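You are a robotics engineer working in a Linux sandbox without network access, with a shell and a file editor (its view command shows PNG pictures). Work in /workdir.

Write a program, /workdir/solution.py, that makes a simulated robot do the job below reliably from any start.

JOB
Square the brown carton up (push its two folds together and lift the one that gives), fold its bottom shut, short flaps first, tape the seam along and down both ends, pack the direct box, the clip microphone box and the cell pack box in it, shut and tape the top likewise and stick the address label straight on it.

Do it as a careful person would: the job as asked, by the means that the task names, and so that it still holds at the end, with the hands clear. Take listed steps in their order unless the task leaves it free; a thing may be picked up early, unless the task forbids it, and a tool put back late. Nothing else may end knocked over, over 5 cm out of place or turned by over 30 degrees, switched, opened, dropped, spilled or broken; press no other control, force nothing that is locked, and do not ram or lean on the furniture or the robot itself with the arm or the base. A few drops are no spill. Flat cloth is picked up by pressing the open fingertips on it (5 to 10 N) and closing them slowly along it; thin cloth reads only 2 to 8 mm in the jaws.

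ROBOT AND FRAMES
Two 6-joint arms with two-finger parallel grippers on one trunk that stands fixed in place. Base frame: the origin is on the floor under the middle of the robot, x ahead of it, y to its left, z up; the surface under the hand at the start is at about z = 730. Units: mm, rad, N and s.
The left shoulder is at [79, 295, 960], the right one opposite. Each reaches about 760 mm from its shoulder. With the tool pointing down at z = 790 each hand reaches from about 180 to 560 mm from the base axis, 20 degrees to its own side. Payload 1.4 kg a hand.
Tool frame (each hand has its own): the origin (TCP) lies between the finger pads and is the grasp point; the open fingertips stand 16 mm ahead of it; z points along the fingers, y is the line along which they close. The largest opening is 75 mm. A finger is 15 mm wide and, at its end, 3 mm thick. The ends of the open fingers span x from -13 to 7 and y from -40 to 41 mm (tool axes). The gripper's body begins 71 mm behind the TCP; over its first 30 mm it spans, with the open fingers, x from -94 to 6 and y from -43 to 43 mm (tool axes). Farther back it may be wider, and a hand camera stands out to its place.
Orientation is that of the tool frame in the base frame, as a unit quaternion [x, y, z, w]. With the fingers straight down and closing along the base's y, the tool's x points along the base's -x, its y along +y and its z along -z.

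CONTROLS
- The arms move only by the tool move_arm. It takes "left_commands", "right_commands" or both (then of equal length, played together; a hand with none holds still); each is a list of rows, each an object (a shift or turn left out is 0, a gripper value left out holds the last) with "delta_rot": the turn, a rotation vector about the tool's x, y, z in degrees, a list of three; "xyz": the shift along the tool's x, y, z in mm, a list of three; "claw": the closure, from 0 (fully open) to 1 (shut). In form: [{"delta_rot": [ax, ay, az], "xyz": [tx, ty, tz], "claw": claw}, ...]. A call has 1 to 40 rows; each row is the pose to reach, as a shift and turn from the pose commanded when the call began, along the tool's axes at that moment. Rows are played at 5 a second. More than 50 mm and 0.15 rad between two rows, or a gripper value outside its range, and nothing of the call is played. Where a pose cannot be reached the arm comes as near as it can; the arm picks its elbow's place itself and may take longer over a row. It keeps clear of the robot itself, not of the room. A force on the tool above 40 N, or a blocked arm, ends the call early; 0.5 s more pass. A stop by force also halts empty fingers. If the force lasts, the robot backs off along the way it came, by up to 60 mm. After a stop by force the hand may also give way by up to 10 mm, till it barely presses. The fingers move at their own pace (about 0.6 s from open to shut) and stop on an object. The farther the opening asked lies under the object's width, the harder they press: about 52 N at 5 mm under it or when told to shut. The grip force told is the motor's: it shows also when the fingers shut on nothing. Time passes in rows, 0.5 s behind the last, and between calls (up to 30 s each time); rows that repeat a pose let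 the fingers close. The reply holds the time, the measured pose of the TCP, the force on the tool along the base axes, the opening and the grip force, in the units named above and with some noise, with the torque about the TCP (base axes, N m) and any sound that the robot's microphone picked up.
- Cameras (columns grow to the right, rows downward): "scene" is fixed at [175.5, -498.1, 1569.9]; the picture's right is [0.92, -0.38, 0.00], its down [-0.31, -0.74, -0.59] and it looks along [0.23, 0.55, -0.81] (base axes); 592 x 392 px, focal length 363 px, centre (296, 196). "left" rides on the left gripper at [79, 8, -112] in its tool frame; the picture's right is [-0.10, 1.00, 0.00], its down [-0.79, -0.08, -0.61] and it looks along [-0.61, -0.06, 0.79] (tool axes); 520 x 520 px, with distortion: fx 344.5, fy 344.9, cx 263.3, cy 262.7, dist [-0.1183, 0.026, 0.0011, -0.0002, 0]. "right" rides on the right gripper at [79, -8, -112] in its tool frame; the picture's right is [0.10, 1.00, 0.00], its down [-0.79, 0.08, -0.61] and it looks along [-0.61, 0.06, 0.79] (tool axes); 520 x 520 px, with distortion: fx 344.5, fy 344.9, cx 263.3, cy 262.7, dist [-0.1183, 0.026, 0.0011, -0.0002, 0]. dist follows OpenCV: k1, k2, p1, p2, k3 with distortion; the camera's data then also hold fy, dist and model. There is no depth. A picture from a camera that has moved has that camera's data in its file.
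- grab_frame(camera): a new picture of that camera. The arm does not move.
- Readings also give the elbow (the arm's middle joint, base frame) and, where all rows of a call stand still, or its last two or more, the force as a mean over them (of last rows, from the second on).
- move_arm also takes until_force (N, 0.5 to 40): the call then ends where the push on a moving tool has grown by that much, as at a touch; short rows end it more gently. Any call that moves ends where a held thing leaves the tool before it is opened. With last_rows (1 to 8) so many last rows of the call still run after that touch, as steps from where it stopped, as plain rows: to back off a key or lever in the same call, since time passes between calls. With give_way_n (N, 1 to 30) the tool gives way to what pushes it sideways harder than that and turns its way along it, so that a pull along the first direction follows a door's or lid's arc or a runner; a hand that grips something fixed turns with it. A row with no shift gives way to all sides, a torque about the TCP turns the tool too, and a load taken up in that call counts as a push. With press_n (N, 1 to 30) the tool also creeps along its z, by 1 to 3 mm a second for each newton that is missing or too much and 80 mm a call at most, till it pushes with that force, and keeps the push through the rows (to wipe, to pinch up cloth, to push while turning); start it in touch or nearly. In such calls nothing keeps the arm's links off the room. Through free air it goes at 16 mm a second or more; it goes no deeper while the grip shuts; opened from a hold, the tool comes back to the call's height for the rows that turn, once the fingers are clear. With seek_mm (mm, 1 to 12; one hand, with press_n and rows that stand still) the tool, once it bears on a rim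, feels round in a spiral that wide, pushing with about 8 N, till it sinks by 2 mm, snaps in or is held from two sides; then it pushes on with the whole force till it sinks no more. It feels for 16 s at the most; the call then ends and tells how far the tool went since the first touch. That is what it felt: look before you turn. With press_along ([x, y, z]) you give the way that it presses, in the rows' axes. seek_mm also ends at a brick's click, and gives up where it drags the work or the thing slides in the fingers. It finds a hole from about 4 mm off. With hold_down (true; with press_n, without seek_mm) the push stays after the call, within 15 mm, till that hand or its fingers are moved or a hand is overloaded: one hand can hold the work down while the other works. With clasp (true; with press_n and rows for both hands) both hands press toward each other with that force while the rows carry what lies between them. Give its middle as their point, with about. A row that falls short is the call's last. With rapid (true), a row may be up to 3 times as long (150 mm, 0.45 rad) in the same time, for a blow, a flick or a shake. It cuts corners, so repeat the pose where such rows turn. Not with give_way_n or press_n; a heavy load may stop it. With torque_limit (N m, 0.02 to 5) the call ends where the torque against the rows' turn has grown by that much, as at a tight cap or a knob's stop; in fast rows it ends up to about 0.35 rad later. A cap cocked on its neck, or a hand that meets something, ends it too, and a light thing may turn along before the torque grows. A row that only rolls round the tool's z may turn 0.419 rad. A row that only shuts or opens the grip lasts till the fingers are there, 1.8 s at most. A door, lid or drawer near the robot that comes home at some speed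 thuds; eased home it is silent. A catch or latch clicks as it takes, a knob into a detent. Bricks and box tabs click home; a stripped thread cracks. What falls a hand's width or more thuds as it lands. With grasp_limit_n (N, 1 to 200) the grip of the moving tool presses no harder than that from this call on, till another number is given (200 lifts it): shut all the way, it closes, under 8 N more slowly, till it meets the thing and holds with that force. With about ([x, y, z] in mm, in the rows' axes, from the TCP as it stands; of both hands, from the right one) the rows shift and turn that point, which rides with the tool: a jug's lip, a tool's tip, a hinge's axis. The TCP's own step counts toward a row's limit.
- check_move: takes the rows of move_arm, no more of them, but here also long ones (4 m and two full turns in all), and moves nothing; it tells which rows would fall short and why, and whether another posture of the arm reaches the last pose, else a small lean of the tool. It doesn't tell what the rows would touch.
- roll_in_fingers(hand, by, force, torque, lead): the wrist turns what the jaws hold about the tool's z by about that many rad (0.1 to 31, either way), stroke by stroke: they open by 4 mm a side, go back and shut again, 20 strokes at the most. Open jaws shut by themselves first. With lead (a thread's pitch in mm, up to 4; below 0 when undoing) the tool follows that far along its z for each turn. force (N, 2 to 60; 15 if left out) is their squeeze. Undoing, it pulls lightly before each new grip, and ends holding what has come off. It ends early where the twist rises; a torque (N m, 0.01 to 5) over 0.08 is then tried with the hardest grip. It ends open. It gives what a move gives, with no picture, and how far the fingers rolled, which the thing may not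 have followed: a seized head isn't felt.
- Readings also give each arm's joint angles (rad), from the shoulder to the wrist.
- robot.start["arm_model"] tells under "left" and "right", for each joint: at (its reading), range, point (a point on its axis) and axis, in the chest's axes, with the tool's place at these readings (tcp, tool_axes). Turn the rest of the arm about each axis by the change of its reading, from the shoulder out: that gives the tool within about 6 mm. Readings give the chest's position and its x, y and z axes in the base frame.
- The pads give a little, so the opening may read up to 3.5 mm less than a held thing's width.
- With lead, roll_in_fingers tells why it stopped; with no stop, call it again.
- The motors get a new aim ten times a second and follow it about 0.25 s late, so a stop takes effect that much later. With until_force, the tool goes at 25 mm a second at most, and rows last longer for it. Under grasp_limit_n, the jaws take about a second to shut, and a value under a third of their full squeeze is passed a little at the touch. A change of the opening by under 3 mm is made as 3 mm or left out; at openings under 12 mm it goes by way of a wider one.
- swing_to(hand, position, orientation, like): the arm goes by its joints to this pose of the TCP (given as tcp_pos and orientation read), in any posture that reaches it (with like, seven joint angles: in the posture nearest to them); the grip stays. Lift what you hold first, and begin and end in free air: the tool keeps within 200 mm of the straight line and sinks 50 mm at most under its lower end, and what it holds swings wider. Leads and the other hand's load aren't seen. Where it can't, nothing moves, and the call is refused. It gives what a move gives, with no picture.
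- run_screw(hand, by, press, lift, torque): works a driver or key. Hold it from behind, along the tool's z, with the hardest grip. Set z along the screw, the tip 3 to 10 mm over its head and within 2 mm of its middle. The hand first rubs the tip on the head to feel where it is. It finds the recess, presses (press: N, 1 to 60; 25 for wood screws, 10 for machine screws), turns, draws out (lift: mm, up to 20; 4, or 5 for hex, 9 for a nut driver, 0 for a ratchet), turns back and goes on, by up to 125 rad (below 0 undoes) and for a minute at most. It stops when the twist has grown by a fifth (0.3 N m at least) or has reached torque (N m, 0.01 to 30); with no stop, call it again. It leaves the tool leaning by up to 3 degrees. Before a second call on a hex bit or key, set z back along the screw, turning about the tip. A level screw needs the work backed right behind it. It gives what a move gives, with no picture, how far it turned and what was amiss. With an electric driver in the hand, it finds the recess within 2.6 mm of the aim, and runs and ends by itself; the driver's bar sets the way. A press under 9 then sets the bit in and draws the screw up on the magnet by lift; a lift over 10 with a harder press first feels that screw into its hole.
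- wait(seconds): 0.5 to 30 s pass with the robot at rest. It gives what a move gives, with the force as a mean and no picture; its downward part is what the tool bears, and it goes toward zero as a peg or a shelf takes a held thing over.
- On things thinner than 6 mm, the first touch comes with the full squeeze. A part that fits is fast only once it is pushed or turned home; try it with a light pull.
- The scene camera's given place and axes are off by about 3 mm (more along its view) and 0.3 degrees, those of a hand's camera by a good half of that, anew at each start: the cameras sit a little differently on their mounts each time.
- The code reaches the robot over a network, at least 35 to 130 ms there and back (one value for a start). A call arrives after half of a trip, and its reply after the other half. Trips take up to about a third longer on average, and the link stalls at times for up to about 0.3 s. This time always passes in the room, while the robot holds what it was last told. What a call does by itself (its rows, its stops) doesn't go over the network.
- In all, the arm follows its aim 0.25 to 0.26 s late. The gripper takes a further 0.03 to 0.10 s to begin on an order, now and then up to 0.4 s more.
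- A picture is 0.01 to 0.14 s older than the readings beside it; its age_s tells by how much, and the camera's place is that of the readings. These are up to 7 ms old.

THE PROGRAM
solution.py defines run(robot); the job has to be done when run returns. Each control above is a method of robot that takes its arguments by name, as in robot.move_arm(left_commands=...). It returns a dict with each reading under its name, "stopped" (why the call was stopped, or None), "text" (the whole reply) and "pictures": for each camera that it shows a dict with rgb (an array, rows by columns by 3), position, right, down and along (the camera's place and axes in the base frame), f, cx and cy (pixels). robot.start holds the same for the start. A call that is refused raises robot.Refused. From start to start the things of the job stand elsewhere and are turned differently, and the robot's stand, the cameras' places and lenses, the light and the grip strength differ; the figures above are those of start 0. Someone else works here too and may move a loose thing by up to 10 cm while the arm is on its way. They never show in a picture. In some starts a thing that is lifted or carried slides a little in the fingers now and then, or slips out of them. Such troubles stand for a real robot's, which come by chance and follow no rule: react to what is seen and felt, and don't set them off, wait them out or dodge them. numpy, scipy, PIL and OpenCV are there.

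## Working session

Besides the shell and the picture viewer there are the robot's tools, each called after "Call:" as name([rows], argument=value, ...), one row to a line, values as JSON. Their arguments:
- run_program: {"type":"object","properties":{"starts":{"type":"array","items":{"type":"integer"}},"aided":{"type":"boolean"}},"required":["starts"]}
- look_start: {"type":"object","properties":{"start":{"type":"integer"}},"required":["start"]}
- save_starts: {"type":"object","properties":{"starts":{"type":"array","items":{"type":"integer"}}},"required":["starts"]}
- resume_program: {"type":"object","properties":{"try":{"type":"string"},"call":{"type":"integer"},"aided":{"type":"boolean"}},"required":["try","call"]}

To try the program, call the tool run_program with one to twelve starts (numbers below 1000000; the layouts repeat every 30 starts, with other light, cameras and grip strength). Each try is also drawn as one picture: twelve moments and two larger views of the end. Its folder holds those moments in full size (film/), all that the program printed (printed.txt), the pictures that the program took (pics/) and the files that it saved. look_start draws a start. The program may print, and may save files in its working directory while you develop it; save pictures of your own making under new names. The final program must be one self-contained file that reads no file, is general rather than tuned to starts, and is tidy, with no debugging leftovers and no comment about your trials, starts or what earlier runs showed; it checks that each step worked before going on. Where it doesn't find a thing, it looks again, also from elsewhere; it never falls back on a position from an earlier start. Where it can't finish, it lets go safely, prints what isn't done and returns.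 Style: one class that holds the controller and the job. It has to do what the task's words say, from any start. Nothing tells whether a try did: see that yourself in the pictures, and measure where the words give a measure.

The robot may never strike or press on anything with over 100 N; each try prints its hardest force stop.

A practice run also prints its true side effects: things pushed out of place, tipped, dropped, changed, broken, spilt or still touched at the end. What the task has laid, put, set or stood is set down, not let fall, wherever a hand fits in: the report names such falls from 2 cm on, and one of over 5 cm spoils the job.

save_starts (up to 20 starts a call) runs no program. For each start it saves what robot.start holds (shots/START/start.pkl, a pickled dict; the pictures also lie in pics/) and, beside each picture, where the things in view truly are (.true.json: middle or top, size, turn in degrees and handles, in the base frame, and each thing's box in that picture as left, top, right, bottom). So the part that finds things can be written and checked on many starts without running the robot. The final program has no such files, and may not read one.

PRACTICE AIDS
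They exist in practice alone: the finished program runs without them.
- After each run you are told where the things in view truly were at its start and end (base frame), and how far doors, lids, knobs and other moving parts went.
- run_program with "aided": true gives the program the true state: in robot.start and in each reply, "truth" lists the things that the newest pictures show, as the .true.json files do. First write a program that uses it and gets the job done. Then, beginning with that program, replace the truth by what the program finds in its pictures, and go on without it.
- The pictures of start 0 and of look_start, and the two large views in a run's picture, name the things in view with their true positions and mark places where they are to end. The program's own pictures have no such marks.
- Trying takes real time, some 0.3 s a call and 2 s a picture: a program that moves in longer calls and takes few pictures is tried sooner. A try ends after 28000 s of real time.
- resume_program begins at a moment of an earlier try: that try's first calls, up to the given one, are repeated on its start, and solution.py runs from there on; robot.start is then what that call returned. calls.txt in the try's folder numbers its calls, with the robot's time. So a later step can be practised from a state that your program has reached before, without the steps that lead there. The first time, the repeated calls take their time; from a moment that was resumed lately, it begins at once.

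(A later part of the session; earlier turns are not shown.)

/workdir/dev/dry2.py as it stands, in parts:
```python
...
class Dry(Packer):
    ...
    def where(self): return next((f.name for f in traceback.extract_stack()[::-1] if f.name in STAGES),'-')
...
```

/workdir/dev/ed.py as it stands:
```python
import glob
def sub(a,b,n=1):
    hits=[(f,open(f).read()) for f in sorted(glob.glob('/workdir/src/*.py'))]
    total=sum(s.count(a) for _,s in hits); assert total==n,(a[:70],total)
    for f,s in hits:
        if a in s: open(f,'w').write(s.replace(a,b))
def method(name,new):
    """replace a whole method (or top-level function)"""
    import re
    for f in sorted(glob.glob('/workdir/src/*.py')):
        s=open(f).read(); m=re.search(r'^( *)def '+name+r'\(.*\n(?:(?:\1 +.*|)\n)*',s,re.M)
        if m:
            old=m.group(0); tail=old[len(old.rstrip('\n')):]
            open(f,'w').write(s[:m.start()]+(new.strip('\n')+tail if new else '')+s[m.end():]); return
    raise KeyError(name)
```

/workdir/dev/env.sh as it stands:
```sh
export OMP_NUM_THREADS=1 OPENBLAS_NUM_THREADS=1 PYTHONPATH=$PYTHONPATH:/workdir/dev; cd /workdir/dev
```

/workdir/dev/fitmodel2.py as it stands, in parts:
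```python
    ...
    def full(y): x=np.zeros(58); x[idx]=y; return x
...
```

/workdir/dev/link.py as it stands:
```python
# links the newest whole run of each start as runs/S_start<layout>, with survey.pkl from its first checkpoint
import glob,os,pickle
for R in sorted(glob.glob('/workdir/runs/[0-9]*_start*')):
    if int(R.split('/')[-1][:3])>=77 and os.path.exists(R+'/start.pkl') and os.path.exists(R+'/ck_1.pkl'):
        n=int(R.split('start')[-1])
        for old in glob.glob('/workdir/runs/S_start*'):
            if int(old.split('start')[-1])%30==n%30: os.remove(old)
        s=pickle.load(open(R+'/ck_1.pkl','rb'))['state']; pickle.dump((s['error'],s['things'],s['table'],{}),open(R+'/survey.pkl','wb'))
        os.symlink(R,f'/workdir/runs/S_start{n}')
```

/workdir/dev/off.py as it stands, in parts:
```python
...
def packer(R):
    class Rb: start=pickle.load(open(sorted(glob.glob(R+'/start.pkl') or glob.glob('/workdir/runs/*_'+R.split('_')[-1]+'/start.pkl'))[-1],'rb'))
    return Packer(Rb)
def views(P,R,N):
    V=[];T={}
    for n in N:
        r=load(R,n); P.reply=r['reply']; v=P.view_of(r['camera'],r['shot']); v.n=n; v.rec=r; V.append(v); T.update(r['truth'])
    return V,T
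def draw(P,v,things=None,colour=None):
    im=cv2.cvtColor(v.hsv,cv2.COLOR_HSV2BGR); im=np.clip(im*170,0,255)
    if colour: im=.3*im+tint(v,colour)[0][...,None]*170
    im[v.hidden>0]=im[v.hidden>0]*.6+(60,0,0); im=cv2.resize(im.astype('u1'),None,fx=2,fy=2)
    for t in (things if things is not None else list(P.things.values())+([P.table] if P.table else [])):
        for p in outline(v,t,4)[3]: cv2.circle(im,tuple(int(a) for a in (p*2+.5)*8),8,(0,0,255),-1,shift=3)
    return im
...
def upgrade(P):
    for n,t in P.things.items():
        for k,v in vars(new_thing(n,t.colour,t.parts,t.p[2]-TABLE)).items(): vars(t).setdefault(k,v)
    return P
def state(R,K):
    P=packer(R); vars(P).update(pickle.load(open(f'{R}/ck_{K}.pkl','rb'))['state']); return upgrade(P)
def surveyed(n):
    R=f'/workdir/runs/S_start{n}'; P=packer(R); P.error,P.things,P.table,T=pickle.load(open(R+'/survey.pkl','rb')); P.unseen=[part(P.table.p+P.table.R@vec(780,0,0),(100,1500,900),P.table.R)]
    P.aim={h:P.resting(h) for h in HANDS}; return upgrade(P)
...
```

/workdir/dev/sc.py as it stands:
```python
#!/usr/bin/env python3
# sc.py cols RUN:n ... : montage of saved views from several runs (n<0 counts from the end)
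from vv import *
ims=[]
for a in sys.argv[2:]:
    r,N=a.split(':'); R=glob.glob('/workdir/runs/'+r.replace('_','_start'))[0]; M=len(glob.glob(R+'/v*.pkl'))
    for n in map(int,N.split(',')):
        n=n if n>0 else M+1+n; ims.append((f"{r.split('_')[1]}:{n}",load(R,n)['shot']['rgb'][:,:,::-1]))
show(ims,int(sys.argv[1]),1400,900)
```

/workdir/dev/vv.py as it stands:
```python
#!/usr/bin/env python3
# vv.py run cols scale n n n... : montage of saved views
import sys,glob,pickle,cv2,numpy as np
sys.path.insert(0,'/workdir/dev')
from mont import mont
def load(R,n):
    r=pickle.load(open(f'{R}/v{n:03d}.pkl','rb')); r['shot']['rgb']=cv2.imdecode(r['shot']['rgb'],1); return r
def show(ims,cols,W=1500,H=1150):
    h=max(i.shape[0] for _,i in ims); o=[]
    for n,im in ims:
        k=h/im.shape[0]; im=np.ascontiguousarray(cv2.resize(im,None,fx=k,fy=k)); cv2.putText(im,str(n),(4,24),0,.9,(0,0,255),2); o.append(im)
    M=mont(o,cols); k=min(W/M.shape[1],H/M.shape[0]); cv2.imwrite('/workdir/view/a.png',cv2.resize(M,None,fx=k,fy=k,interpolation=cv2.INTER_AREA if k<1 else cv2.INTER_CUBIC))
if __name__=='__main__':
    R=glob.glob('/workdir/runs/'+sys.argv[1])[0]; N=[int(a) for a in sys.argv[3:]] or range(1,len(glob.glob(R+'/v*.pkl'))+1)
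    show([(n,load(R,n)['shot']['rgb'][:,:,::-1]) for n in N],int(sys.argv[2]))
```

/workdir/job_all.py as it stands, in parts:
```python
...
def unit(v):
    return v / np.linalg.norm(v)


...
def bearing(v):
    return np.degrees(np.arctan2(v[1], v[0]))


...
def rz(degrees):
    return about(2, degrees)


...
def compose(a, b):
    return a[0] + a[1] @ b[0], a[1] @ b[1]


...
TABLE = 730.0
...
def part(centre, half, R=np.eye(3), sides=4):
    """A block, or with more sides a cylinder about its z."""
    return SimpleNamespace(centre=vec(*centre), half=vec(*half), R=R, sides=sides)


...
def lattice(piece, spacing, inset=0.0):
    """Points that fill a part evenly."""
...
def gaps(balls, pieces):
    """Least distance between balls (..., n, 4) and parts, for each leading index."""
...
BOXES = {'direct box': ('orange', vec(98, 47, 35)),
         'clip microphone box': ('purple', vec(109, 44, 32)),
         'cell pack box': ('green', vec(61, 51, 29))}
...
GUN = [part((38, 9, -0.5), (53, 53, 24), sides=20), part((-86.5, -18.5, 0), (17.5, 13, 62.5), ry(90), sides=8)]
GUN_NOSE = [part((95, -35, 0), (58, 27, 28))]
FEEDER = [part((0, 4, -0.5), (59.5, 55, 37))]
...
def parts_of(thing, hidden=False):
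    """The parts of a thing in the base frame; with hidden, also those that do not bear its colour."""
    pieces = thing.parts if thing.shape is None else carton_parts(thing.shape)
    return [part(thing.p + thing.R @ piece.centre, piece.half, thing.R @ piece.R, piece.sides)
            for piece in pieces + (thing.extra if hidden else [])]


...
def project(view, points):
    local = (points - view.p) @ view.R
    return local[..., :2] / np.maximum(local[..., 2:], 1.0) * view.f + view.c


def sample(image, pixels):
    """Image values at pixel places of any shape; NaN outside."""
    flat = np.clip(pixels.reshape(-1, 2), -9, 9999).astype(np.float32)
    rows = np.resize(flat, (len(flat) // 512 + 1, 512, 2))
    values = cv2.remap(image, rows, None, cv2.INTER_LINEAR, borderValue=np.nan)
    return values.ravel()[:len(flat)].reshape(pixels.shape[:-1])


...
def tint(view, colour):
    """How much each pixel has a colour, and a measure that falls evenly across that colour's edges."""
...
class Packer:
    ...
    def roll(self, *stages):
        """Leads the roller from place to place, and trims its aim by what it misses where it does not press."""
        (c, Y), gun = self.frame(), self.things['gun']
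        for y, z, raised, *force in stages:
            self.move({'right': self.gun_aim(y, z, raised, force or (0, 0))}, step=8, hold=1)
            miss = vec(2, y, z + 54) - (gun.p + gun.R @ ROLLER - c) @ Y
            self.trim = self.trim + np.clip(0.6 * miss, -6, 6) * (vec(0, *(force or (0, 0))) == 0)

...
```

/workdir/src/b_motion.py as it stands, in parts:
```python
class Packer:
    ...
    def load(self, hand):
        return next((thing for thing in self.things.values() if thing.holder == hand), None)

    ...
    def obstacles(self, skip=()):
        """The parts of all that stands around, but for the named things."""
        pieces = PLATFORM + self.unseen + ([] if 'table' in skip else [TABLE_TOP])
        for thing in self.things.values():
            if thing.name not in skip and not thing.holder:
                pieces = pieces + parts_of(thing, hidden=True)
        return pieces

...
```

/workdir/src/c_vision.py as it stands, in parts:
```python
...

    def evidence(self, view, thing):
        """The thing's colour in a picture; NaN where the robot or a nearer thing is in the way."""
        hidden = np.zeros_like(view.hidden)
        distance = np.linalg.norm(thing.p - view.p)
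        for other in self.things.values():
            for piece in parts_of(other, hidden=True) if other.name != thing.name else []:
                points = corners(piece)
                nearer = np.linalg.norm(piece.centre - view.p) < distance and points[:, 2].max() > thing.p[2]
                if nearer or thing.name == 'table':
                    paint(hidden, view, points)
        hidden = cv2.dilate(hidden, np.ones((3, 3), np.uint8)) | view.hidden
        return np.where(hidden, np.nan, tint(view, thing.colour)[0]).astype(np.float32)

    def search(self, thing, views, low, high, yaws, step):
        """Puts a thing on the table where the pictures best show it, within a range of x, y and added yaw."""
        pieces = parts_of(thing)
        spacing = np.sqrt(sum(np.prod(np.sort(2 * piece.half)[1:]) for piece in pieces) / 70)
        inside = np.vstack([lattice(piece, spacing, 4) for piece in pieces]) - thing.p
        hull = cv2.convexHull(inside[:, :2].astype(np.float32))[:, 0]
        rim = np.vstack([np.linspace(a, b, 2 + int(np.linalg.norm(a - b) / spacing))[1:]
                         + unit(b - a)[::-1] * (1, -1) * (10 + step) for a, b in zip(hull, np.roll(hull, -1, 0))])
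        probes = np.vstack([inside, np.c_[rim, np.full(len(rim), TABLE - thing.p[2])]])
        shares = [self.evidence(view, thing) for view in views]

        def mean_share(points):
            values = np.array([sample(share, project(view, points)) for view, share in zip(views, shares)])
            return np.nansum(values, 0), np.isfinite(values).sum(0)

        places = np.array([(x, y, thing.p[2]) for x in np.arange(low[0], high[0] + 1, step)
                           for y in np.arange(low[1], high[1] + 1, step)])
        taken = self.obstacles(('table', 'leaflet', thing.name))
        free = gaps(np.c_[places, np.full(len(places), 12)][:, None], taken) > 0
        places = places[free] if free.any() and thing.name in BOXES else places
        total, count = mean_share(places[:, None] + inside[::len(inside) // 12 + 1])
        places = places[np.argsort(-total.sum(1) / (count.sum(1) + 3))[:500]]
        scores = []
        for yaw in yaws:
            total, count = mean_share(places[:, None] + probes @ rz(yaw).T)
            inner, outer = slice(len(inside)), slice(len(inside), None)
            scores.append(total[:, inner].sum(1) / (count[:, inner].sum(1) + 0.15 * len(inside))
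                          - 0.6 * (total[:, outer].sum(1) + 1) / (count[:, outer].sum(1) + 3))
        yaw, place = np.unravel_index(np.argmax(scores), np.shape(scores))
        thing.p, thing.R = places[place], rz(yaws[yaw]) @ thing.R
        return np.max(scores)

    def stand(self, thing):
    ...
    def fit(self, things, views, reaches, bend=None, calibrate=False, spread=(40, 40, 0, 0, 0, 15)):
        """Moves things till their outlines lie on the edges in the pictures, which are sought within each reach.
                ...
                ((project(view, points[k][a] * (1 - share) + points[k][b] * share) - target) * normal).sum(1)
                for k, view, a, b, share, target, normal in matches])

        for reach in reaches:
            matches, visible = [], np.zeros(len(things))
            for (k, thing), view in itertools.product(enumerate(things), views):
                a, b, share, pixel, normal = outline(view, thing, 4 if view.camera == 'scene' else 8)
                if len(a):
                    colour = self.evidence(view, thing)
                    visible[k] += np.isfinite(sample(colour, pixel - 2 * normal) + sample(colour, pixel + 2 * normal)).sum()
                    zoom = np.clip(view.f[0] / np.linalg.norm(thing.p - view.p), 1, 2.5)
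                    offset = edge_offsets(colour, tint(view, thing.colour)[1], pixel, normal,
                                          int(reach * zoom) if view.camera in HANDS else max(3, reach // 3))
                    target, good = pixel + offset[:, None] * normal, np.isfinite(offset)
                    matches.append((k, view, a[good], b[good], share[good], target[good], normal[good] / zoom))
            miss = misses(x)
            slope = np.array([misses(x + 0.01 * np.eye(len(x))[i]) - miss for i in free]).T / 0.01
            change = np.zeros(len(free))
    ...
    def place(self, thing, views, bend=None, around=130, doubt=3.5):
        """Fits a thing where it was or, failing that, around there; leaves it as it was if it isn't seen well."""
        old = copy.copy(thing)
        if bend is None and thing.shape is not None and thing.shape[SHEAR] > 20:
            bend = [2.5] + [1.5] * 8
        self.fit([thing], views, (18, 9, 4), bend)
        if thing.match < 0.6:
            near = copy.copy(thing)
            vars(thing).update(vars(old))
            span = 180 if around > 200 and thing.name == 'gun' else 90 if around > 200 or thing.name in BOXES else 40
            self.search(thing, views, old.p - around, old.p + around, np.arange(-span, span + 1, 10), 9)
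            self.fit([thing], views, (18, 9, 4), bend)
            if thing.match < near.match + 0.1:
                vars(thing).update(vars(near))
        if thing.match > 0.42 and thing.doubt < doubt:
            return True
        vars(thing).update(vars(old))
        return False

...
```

View /workdir/view/a.png

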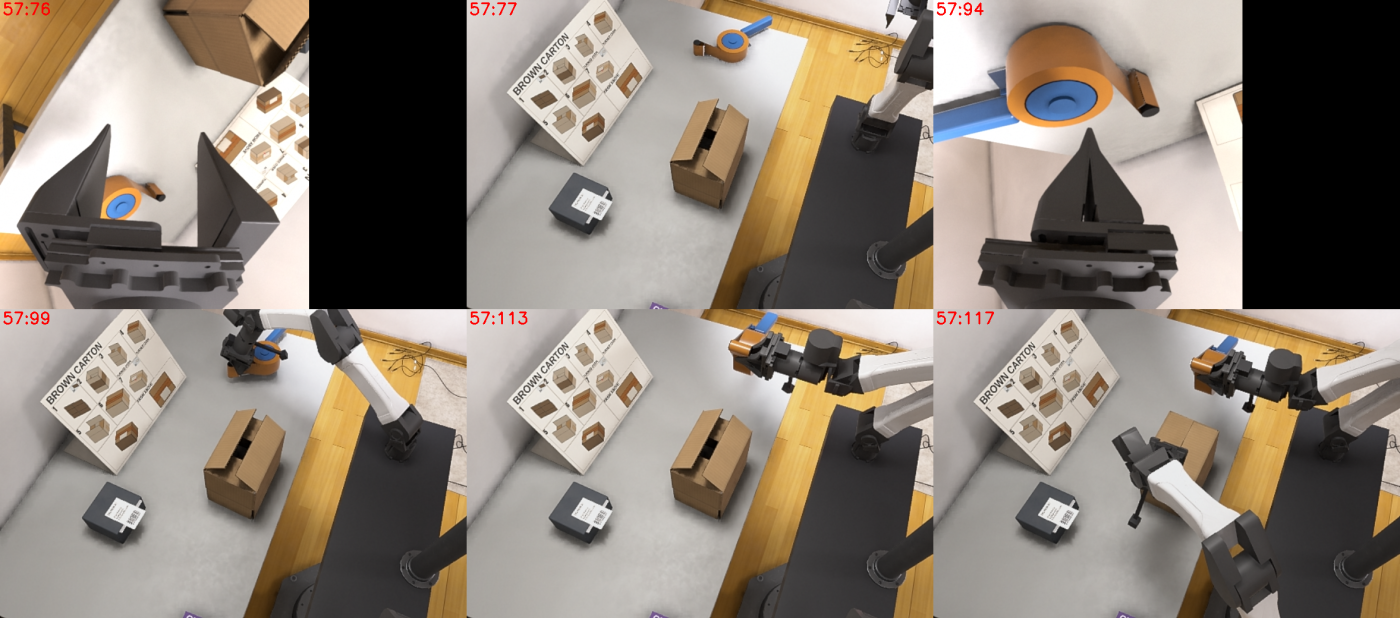

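```bash
. /workdir/dev/env.sh; cat > g1.py <<'E'
from off import *
R='/workdir/runs/093_start57'; P=packer(R); r=load(R,77); P.error=r['error']; P.things=r['things']; upgrade(P); P.table=state(R,3).table
V,T=views(P,R,[75,76,77]); g=P.things['gun']; print(g.p,bearing(g.R[:,0]))
g2=copy.copy(g); s=P.search(g2,V,g.p-260,g.p+260,np.arange(-180,181,10),9); print('search',s,g2.p,bearing(g2.R[:,0]))
ims=[draw(P,V[2],[g2],'gun')[:400,400:1000]]
P.fit([g2],V,(18,9,4)); print(g2.p,bearing(g2.R[:,0]),g2.match,g2.doubt)
g3=copy.copy(g); print(P.place(g3,V,None,260),g3.p,bearing(g3.R[:,0]),g3.match)
ims+=[draw(P,V[2],[g3],'blue')[:400,400:1000],draw(P,V[1],[g3],'gun'),draw(P,V[0],[g3],'gun')]
show([(str(i),im) for i,im in enumerate(ims)],2,1200,900)
E
python3 g1.py
```

```text
[ 429.8 -331.7  759. ] -79.90620478860471
search 0.5655753388003243 [ 565.8 -573.7  759. ] -169.9062047886047
[ 566.4 -573.9  759. ] -164.09033783607168 0.47560975609756095 3.2504063274451718
True [ 566.4 -573.9  759. ] -164.09033783607168 0.47560975609756095
```

View /workdir/view/a.png

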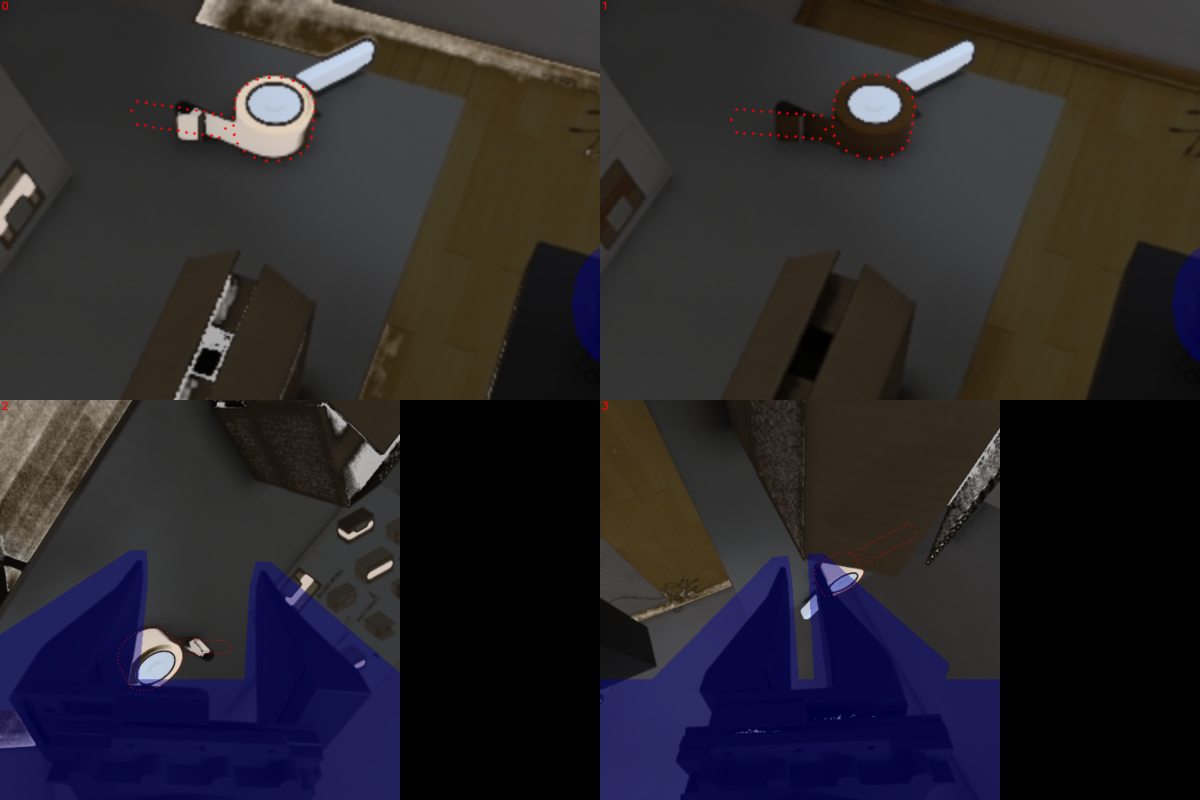

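```bash
. /workdir/dev/env.sh; cat > e2.py <<'E'
from ed import *
sub('''    def evidence(self, view, thing):
        """The thing's colour in a picture; NaN where the robot or a nearer thing is in the way."""''','''    def evidence(self, view, thing, colour):
        """A colour of a thing in a picture; NaN where the robot or a nearer thing is in the way."""''')
sub("return np.where(hidden, np.nan, tint(view, thing.colour)[0]).astype(np.float32)","return np.where(hidden, np.nan, tint(view, colour)[0]).astype(np.float32)")
sub("colour = self.evidence(view, thing)\n","colour = self.evidence(view, thing, thing.colour)\n")
method('search','''    def search(self, thing, views, low, high, yaws, step):
        """Puts a thing on the table where the pictures best show it, within a range of x, y and added yaw."""
        pieces = parts_of(thing)
        spacing = np.sqrt(sum(np.prod(np.sort(2 * piece.half)[1:]) for piece in pieces) / 70)
        inside = np.vstack([lattice(piece, spacing, 4) for piece in pieces]) - thing.p
        hull = cv2.convexHull(inside[:, :2].astype(np.float32))[:, 0]
        rim = np.vstack([np.linspace(a, b, 2 + int(np.linalg.norm(a - b) / spacing))[1:]
                         + unit(b - a)[::-1] * (1, -1) * (10 + step) for a, b in zip(hull, np.roll(hull, -1, 0))])
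        rim = np.c_[rim, np.full(len(rim), TABLE - thing.p[2])]
        shares = cache(lambda colour: [self.evidence(view, thing, colour) for view in views])

        def share(probes, yaw, shown, hidden, colour=thing.colour):
            """For each place, the colour's share among the probes and some more that show it and that do not."""
            points = places[:, None] + probes @ rz(yaw).T
            values = np.array([sample(image, project(view, points)) for view, image in zip(views, shares(colour))])
            return (np.nansum(values, (0, 2)) + shown) / (np.isfinite(values).sum((0, 2)) + shown + hidden)

        places = np.array([(x, y, thing.p[2]) for x in np.arange(low[0], high[0] + 1, step)
                           for y in np.arange(low[1], high[1] + 1, step)])
        taken = self.obstacles(('table', 'leaflet', thing.name))
        free = gaps(np.c_[places, np.full(len(places), 12)][:, None], taken) > 0
        places = places[free] if free.any() and thing.name in BOXES else places
        rough = np.max([share(inside[::len(inside) // 12 + 1], yaw, 0, 3) for yaw in yaws[::len(yaws) // 6 + 1]], 0)
        places = places[np.argsort(-rough)[:500]]
        scores = np.array([share(inside, yaw, 0, 0.15 * len(inside)) - 0.6 * share(rim, yaw, 1, 2) for yaw in yaws])
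        if thing.name == 'gun':
            handle = lattice(pieces[1], 15, 10) - thing.p
            scores += 0.5 * np.array([share(handle, yaw, 1, 1, 'blue') - 0.8 for yaw in yaws])
        yaw, place = np.unravel_index(scores.argmax(), scores.shape)
        thing.p, thing.R = places[place], rz(yaws[yaw]) @ thing.R
        return scores.max()
''')
sub("span = 180 if around > 200 and thing.name == 'gun' else 90 if around > 200 or thing.name in BOXES else 40","span = 180 if thing.name == 'gun' else 90 if around > 200 or thing.name in BOXES else 40")
E
python3 e2.py; python3 g1.py; python3 link.py >/dev/null; cat o1.py | head -30; (time python3 o1.py 'S_*') 2>&1 | cut -c1-200 | tail -36
```

```text
[ 429.8 -331.7  759. ] -79.90620478860471
search 0.4155753400388623 [ 565.8 -573.7  759. ] -169.9062047886047
[ 566.4 -573.9  759. ] -164.09033783607168 0.47560975609756095 3.2504063274451718
True [ 566.4 -573.9  759. ] -164.09033783607168 0.47560975609756095
from off import *
def one(R):
    P=packer(R); t=time.process_time(); V,T=views(P,R,range(1,22) if len(glob.glob(R+'/v*.pkl'))>21 else range(1,len(glob.glob(R+'/v*.pkl'))+1)); P.recognise(V)
    o=f"{R.split('_')[-1][5:]:>3} {time.process_time()-t:.0f}s"
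    c=carton_truth(T); k=P.things['carton']; o+=f" C{(k.p-c[0])[:2]}{wrap(bearing(k.R[:,0])-bearing(c[1][:,0])):.1f}/{k.match:.2f}"
    for n,tn in NAMES.items():
        k=P.things.get(n)
        if not k: o+=f' {n[:2]} MISSING'; continue
        if tn not in T: o+=f' {n[:2]} ?'; continue
        o+=f" {n[:2]}{(k.p-T[tn]['centre'])[:2].round()}{wrap(bearing(k.R[:,0])-T[tn]['yaw']-90*(n=='leaflet'),180 if n in BOXES else 360):.0f}/{k.match:.1f}"
    o+=f" T{P.table.p[:2].round()}{bearing(P.table.R[:,0]):.0f}/{P.table.match:.1f}"
    if len(sys.argv)>2 and sys.argv[2]!='-': show([(n,draw(P,V[int(n)-1])) for n in sys.argv[2:]],3)
    if len(sys.argv)>2:
        for h in HANDS: e=P.error[h]; o+=f"\n   {h[0]} dq{np.degrees(e[:6])} b{np.degrees(e[6:9])}{e[9:12]} c{np.degrees(e[12:15])}{e[15:]}"
    pickle.dump((P.error,P.things,P.table,T),open(R+'/survey.pkl','wb'))
    return ' '.join(o.replace('. ',' ').replace('.]',']').replace('[ ','[').split(' ')).replace('  ',' ').replace('0.','.')
if __name__=='__main__':
    from multiprocessing import Pool
    RR=sorted(glob.glob('/workdir/runs/'+sys.argv[1]),key=lambda r:int(r.split('start')[-1]))
    for o in (map(one,RR) if len(RR)==1 else Pool(2).imap(one,RR)): print(o,flush=True)
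 30 14s C[-4.2 2.9]-.2/.96 gu[-4 4]-1/.8 fe[-5 1]-1/.8 le[-41 -1]1/.0 di[-2 3]0/.9 cl[-3 4]-0/1.0 ce[-3 4]-1/1.0 T[240 494]0/.6
 36 13s C[-9.7 -.8]-.5/.95 gu[-12  0]-1/.7 fe[-9 -1]0/.8 le[-46 10]0/.0 di[-9 1]-1/.9 cl[-8 1]-0/1.0 ce[-7 -0]-0/1.0 T[235 494]0/.6
 44 21s C[1.1 .8]-.1/.93 gu[-0 3]-0/.6 fe[1 -1]-0/.6 le[-34 -1]0/.0 di[2 -0]-1/.8 cl[1 1]1/.8 ce[1 1]-0/1.0 T[197 457]0/.4
 46 14s C[-9.1 -.6]-.3/.94 gu[-12  2]-0/.7 fe[-11 -2]-0/.7 le[-50  2]0/.0 di[-8 -0]-0/1.0 cl[-8 -1]0/.9 ce[-8 -0]0/.9 T[240 442]-0/.6
 47 14s C[3.8 -.2].1/.97 gu[3 -1]-1/.8 fe[5 -1]0/.7 le[-31  8]0/.0 di[4 -1]0/.8 cl[4 -1]-0/.9 ce[3 -1]-0/1.0 T[251 344]0/.6
 49 19s C[-3.5 .7]-.4/.91 gu[-6 4]-0/.8 fe[-7 -1]-1/.8 le ? di[-4 1]-1/1.0 cl[-2 2]0/1.0 ce[-4 1]0/.9 T[344 342]0/.5
 51 14s C[6.5 .6]-.0/.96 gu[6 2]-0/.8 fe[5 1]-0/.7 le ? di[6 2]-0/1.0 cl[6 1]-1/.9 ce[6 1]0/.9 T[352 344]0/.6
 52 13s C[-5.8 1.9].1/.91 gu[-5 3]-0/.8 fe[-9 2]-1/.8 le[-49 -4]0/.0 di[-6 4]0/.9 cl[-5 2]0/.9 ce[-6 2]0/1.0 T[389 293]0/.6
 53 13s C[0 .2]-.1/.90 gu[1 2]1/.8 fe[-2 1]1/.6 le[-37 -1]1/.0 di[0 0]-0/.9 cl[-0 1]-0/1.0 ce[-2 1]-0/.9 T[194 295]-0/.5
 54 13s C[-4.8 3.6].2/.93 gu[-5 2]-0/.8 fe[-7 5]0/.8 le[-50 10]2/.0 di[-6 3]0/.9 cl[-5 4]0/.9 ce[-6 4]0/.9 T[291 299]0/.6
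 56 13s C[-2.2 -1.3].1/.95 gu[-2 -1]0/.8 fe[-2 -0]0/.6 le[-44  2]0/.0 di[-1 -1]0/.9 cl[0 -1]1/1.0 ce[1 -0]-2/.9 T[244 444]0/.7
 57 15s C[1.2 -1.3]-.0/.87 gu[-0 1]1/.8 fe[-1 0]-1/.6 le[-38 17]0/.0 di[1 -1]-1/.8 cl[1 -1]0/.9 ce[1 -1]-0/1.0 T[297 431]0/.6
 58 13s C[-0  .6]-.0/.97 gu[1 -1]-1/.8 fe[-3 2]1/.7 le[-44 26]2/.0 di[-2 1]0/1.0 cl[-1 2]0/.9 ce[-1 2]0/1.0 T[244 457]0/.5
 59 14s C[-3.2 -2.2]-.2/.96 gu[-3 -2]1/.8 fe[-4 -3]1/.7 le[-49  0]-2/.0 di[-2 -1]-0/.8 cl[-1 -1]-1/1.0 ce[-3 -2]-0/1.0 T[294 392]0/.7
 61 12s C[-3.4 .1]-.0/.90 gu[-5 -0]-1/.8 fe[-5 1]1/.8 le[-40  9]-1/.0 di[-4 0]0/.9 cl[-4 -0]-0/.9 ce[-4 0]-1/.9 T[240 443]0/.7
 62 12s C[4.1 2.1].3/.91 gu[5 4]-0/.8 fe[3 2]-0/.7 le[-33 18]1/.0 di[4 2]0/.9 cl[4 2]1/.9 ce[4 3]0/1.0 T[250 345]0/.6
 63 12s C[-6.9 -2.2]-.2/.89 gu[-7 1]-0/.8 fe[-7 -0]0/.7 le[-50 -4]0/.0 di[-5 0]-0/.9 cl[-5 0]1/.9 ce[-5 0]0/.9 T[340 389]0/.7
 64 16s C[3.1 -3.2]-.0/.90 gu[4 -4]-1/.8 fe[3 -1]0/.6 le[-38  5]-1/.0 di[2 -2]0/.9 cl[2 -0]0/1.0 ce[3 -2]0/.9 T[248 393]0/.7
 65 13s C[-.1 -1.6]-.1/.97 gu[68 -20]130/.6 fe[0 -1]-1/.7 le[-37  9]-1/.0 di[3 -1]-0/.9 cl[2 -0]-1/1.0 ce[1 -2]-1/.9 T[247 393]-0/.6
 67 16s C[-.6 1.9].0/.96 gu[-1 2]-0/.8 fe[-2 3]0/.7 le[-41  6]-1/.0 di[-1 3]0/.9 cl[-1 3]0/.9 ce[-3 -4]-90/.5 T[245 398]0/.6
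 68 14s C[-6.3 -3.7]-.4/.96 gu[-7 -3]-1/.8 fe[-6 -3]-1/.7 le[-50  2]0/.0 di[-5 -2]-1/.9 cl[-4 -2]-1/.9 ce[-5 -3]-0/1.0 T[289 391]0/.7
 69 14s C[2.1 -2.3]-.3/.96 gu[1 -1]-1/.8 fe[1 -3]1/.7 le[-36  9]0/.0 di[3 -1]0/.9 cl[3 -2]0/1.0 ce[3 -2]-0/.9 T[299 491]0/.6
 70 16s C[2.2 2.9].1/.93 gu[40 -25]78/.6 fe[1 3]0/.7 le[-35 12]-1/.0 di[1 3]0/.8 cl[1 4]-0/.9 ce[2 3]-0/.9 T[247 348]0/.6
 71 13s C[-1.3 .7].1/.89 gu[-3 3]-1/.8 fe[-4 1]-0/.7 le[-47 16]1/.0 di[-1 1]0/.9 cl[-1 2]0/1.0 ce[-1 2]1/1.0 T[244 494]-0/.5
 72 16s C[2.6 -3.6]-.0/.95 gu[2 -5]0/.8 fe[0 -2]0/.7 le[-37  7]0/.0 di[2 -2]0/1.0 cl[2 -3]-0/.8 ce[2 -3]0/.8 T[198 392]0/.5
 73 16s C[-4  .5]-.1/.96 gu[-167 -66]-180/.7 fe[-4 -0]-0/.7 le ? di[-3 2]-0/.9 cl[-4 1]1/.9 ce[-9 6]90/.5 T[344 294]0/.6
 75 18s C[-.4 -4.6]-.1/.92 gu[-1 -2]-1/.8 fe[-1 -5]-1/.8 le[-39  1]-1/.0 di[-0 -3]0/1.0 cl[1 -3]-1/1.0 ce[0 -4]-0/1.0 T[298 436]-0/.6
 78 13s C[-7.8 2.8].4/.92 gu[-6 6]0/.8 fe[-10  5]0/.9 le[-53 10]1/.0 di[-8 3]1/.9 cl[-10  5]1/.9 ce[-9 4]0/1.0 T[284 347]0/.5
 80 13s C[.8 -.9].0/.98 gu[1 -1]-0/.8 fe[-0 0]0/.7 le[-41 20]1/.0 di[1 1]0/.9 cl[1 -1]-1/.8 ce[1 1]-0/.9 T[246 393]0/.7
 85 13s C[3.2 .3].1/.96 gu[3 -1]-0/.8 fe[2 0]-0/.7 le[-38 34]0/.0 di[3 1]-0/.9 cl[4 1]-0/.9 ce[3 1]0/1.0 T[249 344]0/.5

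real	3m42.176s
user	7m4.188s
sys	0m5.074s
```

```bash
. /workdir/dev/env.sh; python3 sc.py 3 093_69:149,150,154,155 093_58:168,169; sed -n '122,138p' ../runs/093_start69/log.txt | cut -c1-130;  sed -n '131,150p' ../runs/093_start58/log.txt | cut -c1-130 | grep -v "see carton s[0-9]* ok"
```

```text
[976]  grip gun v156 m0.94 d4.3 by(0 0 0) 0deg (543 -513 791) e(2 -1 1)
[986]  see carton s159 ok m0.85 d1.2 (455 -108 783) y11 s89
[986]  see carton s160 ok m0.86 d1.2 (455 -108 783) y11 s90
[986]  see carton s161 ok m0.86 d1.2 (455 -108 783) y11 s90
[986] slide (422 -119 730)
[997]  see carton s162,l163,r164 ok m0.57 d1.2 (455 -110 783) y10 s89 e(1 -2 1)(0 0 -1) a90 b?/90/90/? t90/87/53/25
[1007]  see carton s165,l166,r167 ok m0.63 d1.1 (428 -119 783) y-3 s89 e(1 -2 1)(0 0 -1) a90 b?/90/90/? t90/87/53/25
[1007] tape
[1013] take right gun
[1026]  grip gun v171 m0.90 d3.8 by(0 0 0) 0deg (544 -514 787) e(2 0 1)
[1032]  grip gun v172 m0.67 d4.6 by(0 0 0) 0deg (420 -320 965) e(0 -2 1)
[1039]  see carton s173,l174 ok m0.56 d1.4 (428 -120 783) y-2 s88 e(1 -3 1)(0 0 0) a90 b?/?/?/? t90/87/53/25
[1043] lay_tape
[1044]  grip gun v175 m0.76 d4.1 by(0 0 0) 0deg (424 -284 935) e(0 -3 2)
[1052] TROUBLE the tape does not take on the carton ['shut', 'f', 'tape', 'f', 'lay_tape']
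Trying to shut and tape the top: the tape does not take on the carton.
[1052] recover
[984] STOP stopped in row 18 (right hand): the held thing left the tool; the commanded pose is now the measured one ['f', 'set_dow
Trying to shut and tape the top: a move was stopped: stopped in row 18 (right hand): the held thing left the tool; the commanded p
[985] recover
[992] views_around
[1009]  see carton l171,r172,s173 ok m0.60 d0.6 (414 -124 786) y-1 s90
[1009] views_around
[1032]  see gun l174,r175,s176 ok m0.58 d1.3 (473 -462 759)
[1032] slide (413 -146 730)
[1043]  see carton s179,l180,r181 ok m0.65 d0.9 (412 -122 784) y-3 s89 e(-2 3 2)(0 0 -1) a89 b?/?/?/? t88/88/53/53
[1052]  see carton s182,l183,r184 ok m0.62 d0.9 (419 -145 783) y-4 s89 e(1 1 1)(0 0 0) a89 b?/?/?/? t88/88/53/53
[1052] tape
[1058] views_around
[1064] take right gun
[1076]  grip gun v190 m0.93 d4.3 by(0 0 0) 0deg (472 -461 790) e(-1 -2 2)
[1082]  grip gun v191 m0.58 d4.6 by(5 1 2) 2deg (409 -347 958) e(-4 -1 7)
[1088]  see carton s192,l193 ok m0.77 d1.1 (419 -144 783) y-4 s88 e(0 1 1)(0 0 0) a89 b?/?/?/? t88/88/53/53
[1092] lay_tape
```

View /workdir/view/a.png

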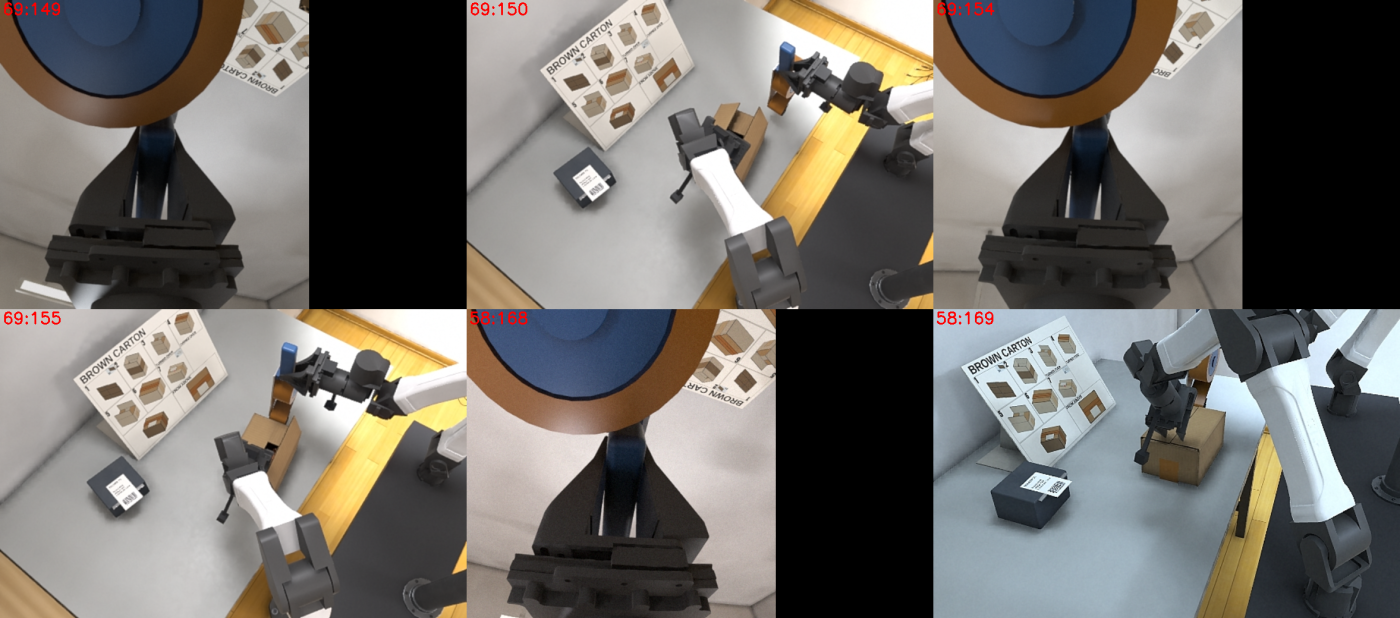

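```bash
. /workdir/dev/env.sh; cat > e3.py <<'E'
from ed import *
sub('''        pieces = parts_of(thing)
        spacing = np.sqrt''','''        pieces, is_gun = parts_of(thing), thing.name == 'gun'
        pivot = pieces[0].centre if is_gun else thing.p
        spacing = np.sqrt''')
sub("inside = np.vstack([lattice(piece, spacing, 4) for piece in pieces]) - thing.p","inside = np.vstack([lattice(piece, spacing, 4) for piece in pieces]) - pivot")
sub("rim = np.c_[rim, np.full(len(rim), TABLE - thing.p[2])]","rim = np.c_[rim, np.full(len(rim), TABLE - pivot[2])]")
sub("places = np.array([(x, y, thing.p[2]) for x in np.arange(low[0]","places = np.array([(x, y, pivot[2]) for x in np.arange(low[0]")
sub('''        rough = np.max([share(inside[::len(inside) // 12 + 1], yaw, 0, 3) for yaw in yaws[::len(yaws) // 6 + 1]], 0)
''','''        rough = share(GUN_HUB, 0, 0, 3, 'blue') if is_gun else share(inside[::len(inside) // 12 + 1], 0, 0, 3)
''')
sub('''        if thing.name == 'gun':
            handle = lattice(pieces[1], 15, 10) - thing.p
''','''        if is_gun:
            handle = lattice(pieces[1], 15, 10) - pivot
''')
sub("thing.p, thing.R = places[place], rz(yaws[yaw]) @ thing.R","thing.p, thing.R = compose((places[place], rz(yaws[yaw])), (thing.p - pivot, thing.R))")
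sub("GUN_NOSE = [","GUN_HUB = lattice(part((0, 0, 24), (14, 14, 0)), 14)\nGUN_NOSE = [")
E
python3 e3.py; python3 g1.py; (time python3 o1.py 'S_*') 2>&1 | sed -E 's/ le[^d]*di/ di/; s/ T\[.*//' | cut -c1-200 | tail -34
```

```text
[ 429.8 -331.7  759. ] -79.90620478860471
search 0.4415905035720856 [ 530.3 -626.6  759. ] 50.093795211395296
[ 518.1 -628.8  759. ] 54.75257996086863 0.8412698412698413 2.1084494133744505
True [ 518.1 -628.8  759. ] 54.75257996086863 0.8412698412698413
 30 13s C[-4.2 2.9]-.2/.96 gu[-4 4]-1/.8 fe[-5 1]-1/.8 di[-2 3]0/.9 cl[-3 4]-0/1.0 ce[-3 4]-1/1.0
 36 12s C[-9.7 -.9]-.5/.95 gu[-12  0]-1/.7 fe[-9 -1]0/.8 di[-9 0]-1/.9 cl[-8 1]-0/1.0 ce[-7 -0]-0/1.0
 44 18s C[1.1 .8]-.1/.94 gu[-0 3]-0/.6 fe[1 -1]-0/.6 di[2 -0]-1/.8 cl[1 1]1/.8 ce[1 1]-0/1.0
 46 13s C[-9.1 -.6]-.3/.94 gu[-12  2]-0/.7 fe[-11 -2]-0/.7 di[-8 -0]-0/1.0 cl[-8 -1]0/.9 ce[-8 -0]0/.9
 47 15s C[3.6 -.2].1/.96 gu[3 -1]-1/.8 fe[5 -1]0/.7 di[4 -1]0/.9 cl[4 -1]-0/.9 ce[3 -1]-0/1.0
 49 17s C[-3.5 .7]-.4/.91 gu[-6 4]-0/.8 fe[-7 -1]-1/.8 di[-4 1]-1/1.0 cl[-2 2]0/1.0 ce[-4 1]0/.9
 51 14s C[6.5 .6]-.0/.96 gu[6 2]-0/.8 fe[5 1]-0/.7 di[6 2]-0/1.0 cl[6 1]-1/1.0 ce[6 1]0/.9
 52 13s C[-5.8 1.8].1/.91 gu[-5 3]-0/.8 fe[-9 2]-1/.8 di[-6 4]-0/.9 cl[-5 2]0/.9 ce[-6 2]0/1.0
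 53 13s C[.2 .1]-.1/.90 gu[1 1]1/.8 fe[-2 1]1/.6 di[1 0]-0/.9 cl[-0 1]-0/1.0 ce[-1 1]-0/.9
 54 12s C[-4.8 3.6].2/.94 gu[-5 2]-0/.8 fe[-7 5]0/.8 di[-6 3]0/.9 cl[-5 4]0/1.0 ce[-6 4]0/.9
 56 13s C[-2.3 -1.3].1/.95 gu[-2 -1]0/.8 fe[-2 -0]0/.6 di[-1 -1]0/.9 cl[-0 -1]1/1.0 ce[1 -0]-2/.9
 57 15s C[1.2 -1.4]-.0/.87 gu[-0 0]1/.8 fe[-1 0]-1/.6 di[1 -1]-1/.8 cl[1 -1]0/.9 ce[1 -1]-0/1.0
 58 13s C[-0  .7]-.0/.96 gu[1 -1]-1/.8 fe[-3 2]1/.7 di[-2 1]0/1.0 cl[-1 2]0/.9 ce[-1 2]0/1.0
 59 14s C[-3.1 -2.2]-.2/.96 gu[-3 -2]1/.8 fe[-4 -3]1/.7 di[-2 -1]-0/.8 cl[-1 -1]-1/1.0 ce[-3 -2]-0/1.0
 61 13s C[-3.3 .1]-.0/.90 gu[-5 -0]-1/.8 fe[-4 1]1/.7 di[-4 0]0/.9 cl[-4 -0]-0/.9 ce[-4 0]-1/.9
 62 13s C[4.1 2.1].3/.91 gu[5 4]-0/.8 fe[3 2]-0/.7 di[4 2]0/.9 cl[4 2]1/.9 ce[4 3]0/1.0
 63 13s C[-6.9 -2.2]-.2/.90 gu[-7 0]-0/.8 fe[-7 -0]0/.7 di[-5 0]-0/.9 cl[-5 0]1/.9 ce[-5 0]0/.9
 64 16s C[3.1 -3.2]-.0/.90 gu[4 -4]-1/.7 fe[3 -1]0/.6 di[2 -2]0/.9 cl[2 -0]0/1.0 ce[3 -2]0/.9
 65 13s C[-0 -1.5]-.1/.97 gu[61 -27]115/.6 fe[0 -0]-1/.7 di[3 -1]-0/.9 cl[2 -0]-1/.9 ce[1 -2]-1/.9
 67 15s C[-.6 1.9].0/.96 gu[-1 2]-0/.8 fe[-2 3]0/.7 di[-1 3]0/.9 cl[-1 3]0/1.0 ce[-3 -4]-90/.5
 68 13s C[-6.3 -3.7]-.4/.96 gu[-7 -3]-1/.8 fe[-6 -3]-1/.7 di[-5 -2]-1/.9 cl[-4 -2]-1/.9 ce[-5 -2]-0/1.0
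 69 13s C[2.1 -2.3]-.3/.96 gu[1 -1]-1/.8 fe[1 -3]0/.7 di[3 -1]0/.9 cl[3 -2]0/1.0 ce[3 -2]-0/.9
 70 15s C[2.4 2.9].1/.94 gu[40 -25]77/.6 fe[2 3]0/.7 di[2 3]0/.8 cl[2 4]-0/.9 ce[3 3]-0/.9
 71 12s C[-1.3 .6].1/.89 gu[-3 3]-0/.8 fe[-4 1]-0/.7 di[-1 1]0/.9 cl[-1 2]0/1.0 ce[-1 2]1/1.0
 72 14s C[2.6 -3.5]-.0/.96 gu[2 -5]0/.8 fe[0 -2]0/.7 di[2 -2]0/1.0 cl[2 -3]-0/.8 ce[2 -3]0/.8
 73 13s C[-3.6 .5]-.1/.96 gu[-3 1]0/.8 fe[-4 -0]-0/.7 di[-3 2]-0/.8 cl[-3 1]1/.9 ce[-9 6]90/.5
 75 12s C[-.4 -4.6]-.1/.92 gu[-1 -2]-1/.8 fe[-2 -5]-1/.8 di[-0 -3]0/1.0 cl[1 -3]-1/1.0 ce[0 -4]-0/1.0
 78 12s C[-7.8 2.8].3/.92 gu[-6 6]0/.8 fe[-10  5]0/.9 di[-8 3]1/.9 cl[-10  5]1/.9 ce[-9 4]0/1.0
 80 12s C[.7 -.9].0/.98 gu[1 -1]-0/.8 fe[-0 0]0/.7 di[1 1]0/.9 cl[1 -1]-1/.8 ce[1 1]-0/.9
 85 11s C[3.2 .3].1/.96 gu[3 -1]-0/.8 fe[2 0]-0/.7 di[3 1]-0/.9 cl[4 1]-0/.9 ce[3 1]0/1.0

real	3m29.484s
user	6m41.495s
sys	0m2.182s
```

```bash
. /workdir/dev/env.sh; head -12 ../runs/089_start65/log.txt | cut -c1-140; head -12 ../runs/093_start70/log.txt | cut -c1-140; cat > g2.py <<'E'
from off import *
ims=[]
for n in (65,70):
    R=f'/workdir/runs/S_start{n}'; P=surveyed(n); V,T=views(P,R,range(1,22)); g=P.things['gun']; print(g.p,bearing(g.R[:,0]),T['blue tape gun']['centre'],T['blue tape gun']['yaw'])
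    seen=[v for v in V if np.isfinite(sample(P.evidence(v,g,'gun'),project(v,g.p[None])))[0]]
    print([v.camera[0]+str(v.n) for v in seen]); ims+=[(f'{n} {v.n}',draw(P,v,[g],'blue')) for v in (seen[0],seen[len(seen)//2],seen[-2])]
show(ims,3,1400,900)
E
python3 g2.py
```

```text
[0] == 0 find the things cpu0
[97] == 1 make room cpu16
[97] drag gun
[130] views_around
[136]  see gun r24,s25 ok m0.46 d2.8 (465 -591 759) e(72 -21 0) -49 tilt0
[136] take right gun
[141]  see gun s26,r27 ok m0.53 d1.0 (464 -586 759) e(71 -16 0) -42 tilt0
[148]  grip gun v29 m0.52 d12.5 by(0 0 0) 0deg (467 -584 789) e(73 37 2)
[148] set_down right (450 -590 759)
[152]  grip gun v31 m0.33 d6.1 by(0 0 0) 0deg (455 -594 792) e(30 -79 3)
[159]  see gun s32,r33 ok m0.48 d1.2 (399 -556 759) e(-20 -47 0) 80 tilt0
[162] take left direct box
[0] == 0 find the things cpu0
[99] == 1 make room cpu18
[99] drag gun
[123]  see gun s22,r23 NO m0.60 d8.7 (524 -643 759) e(41 -25 0) 78 tilt0
[134] views_around
[140]  see gun r24,s25 NO m0.60 d8.7 (432 -566 759) e(35 -18 0) 77 tilt0
[140] views_around
[145]  see gun r26,s27 ok m0.79 d1.1 (399 -544 759) e(2 4 0) -0 tilt0
[145] take right gun
[158]  grip gun v30 m0.80 d3.7 by(0 0 0) 0deg (398 -541 790) e(3 4 2)
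[158] set_down right (390 -590 759)
[160]  grip gun v31 m0.80 d3.6 by(0 0 0) 0deg (392 -589 790) e(2 4 0)
[ 570.6 -592.9  759. ] 111.00720058859622 [510.0, -566.0, 759.0] -4.0
['s1', 'l5', 'l7', 'l9', 's11', 'r13', 'r15', 's21']
[ 523.3 -643.1  759. ] 78.41186379069953 [483.0, -618.0, 759.0] 1.0
['s1', 'l7', 'l9', 's11', 'r12', 'r13', 'r15', 's21']
```

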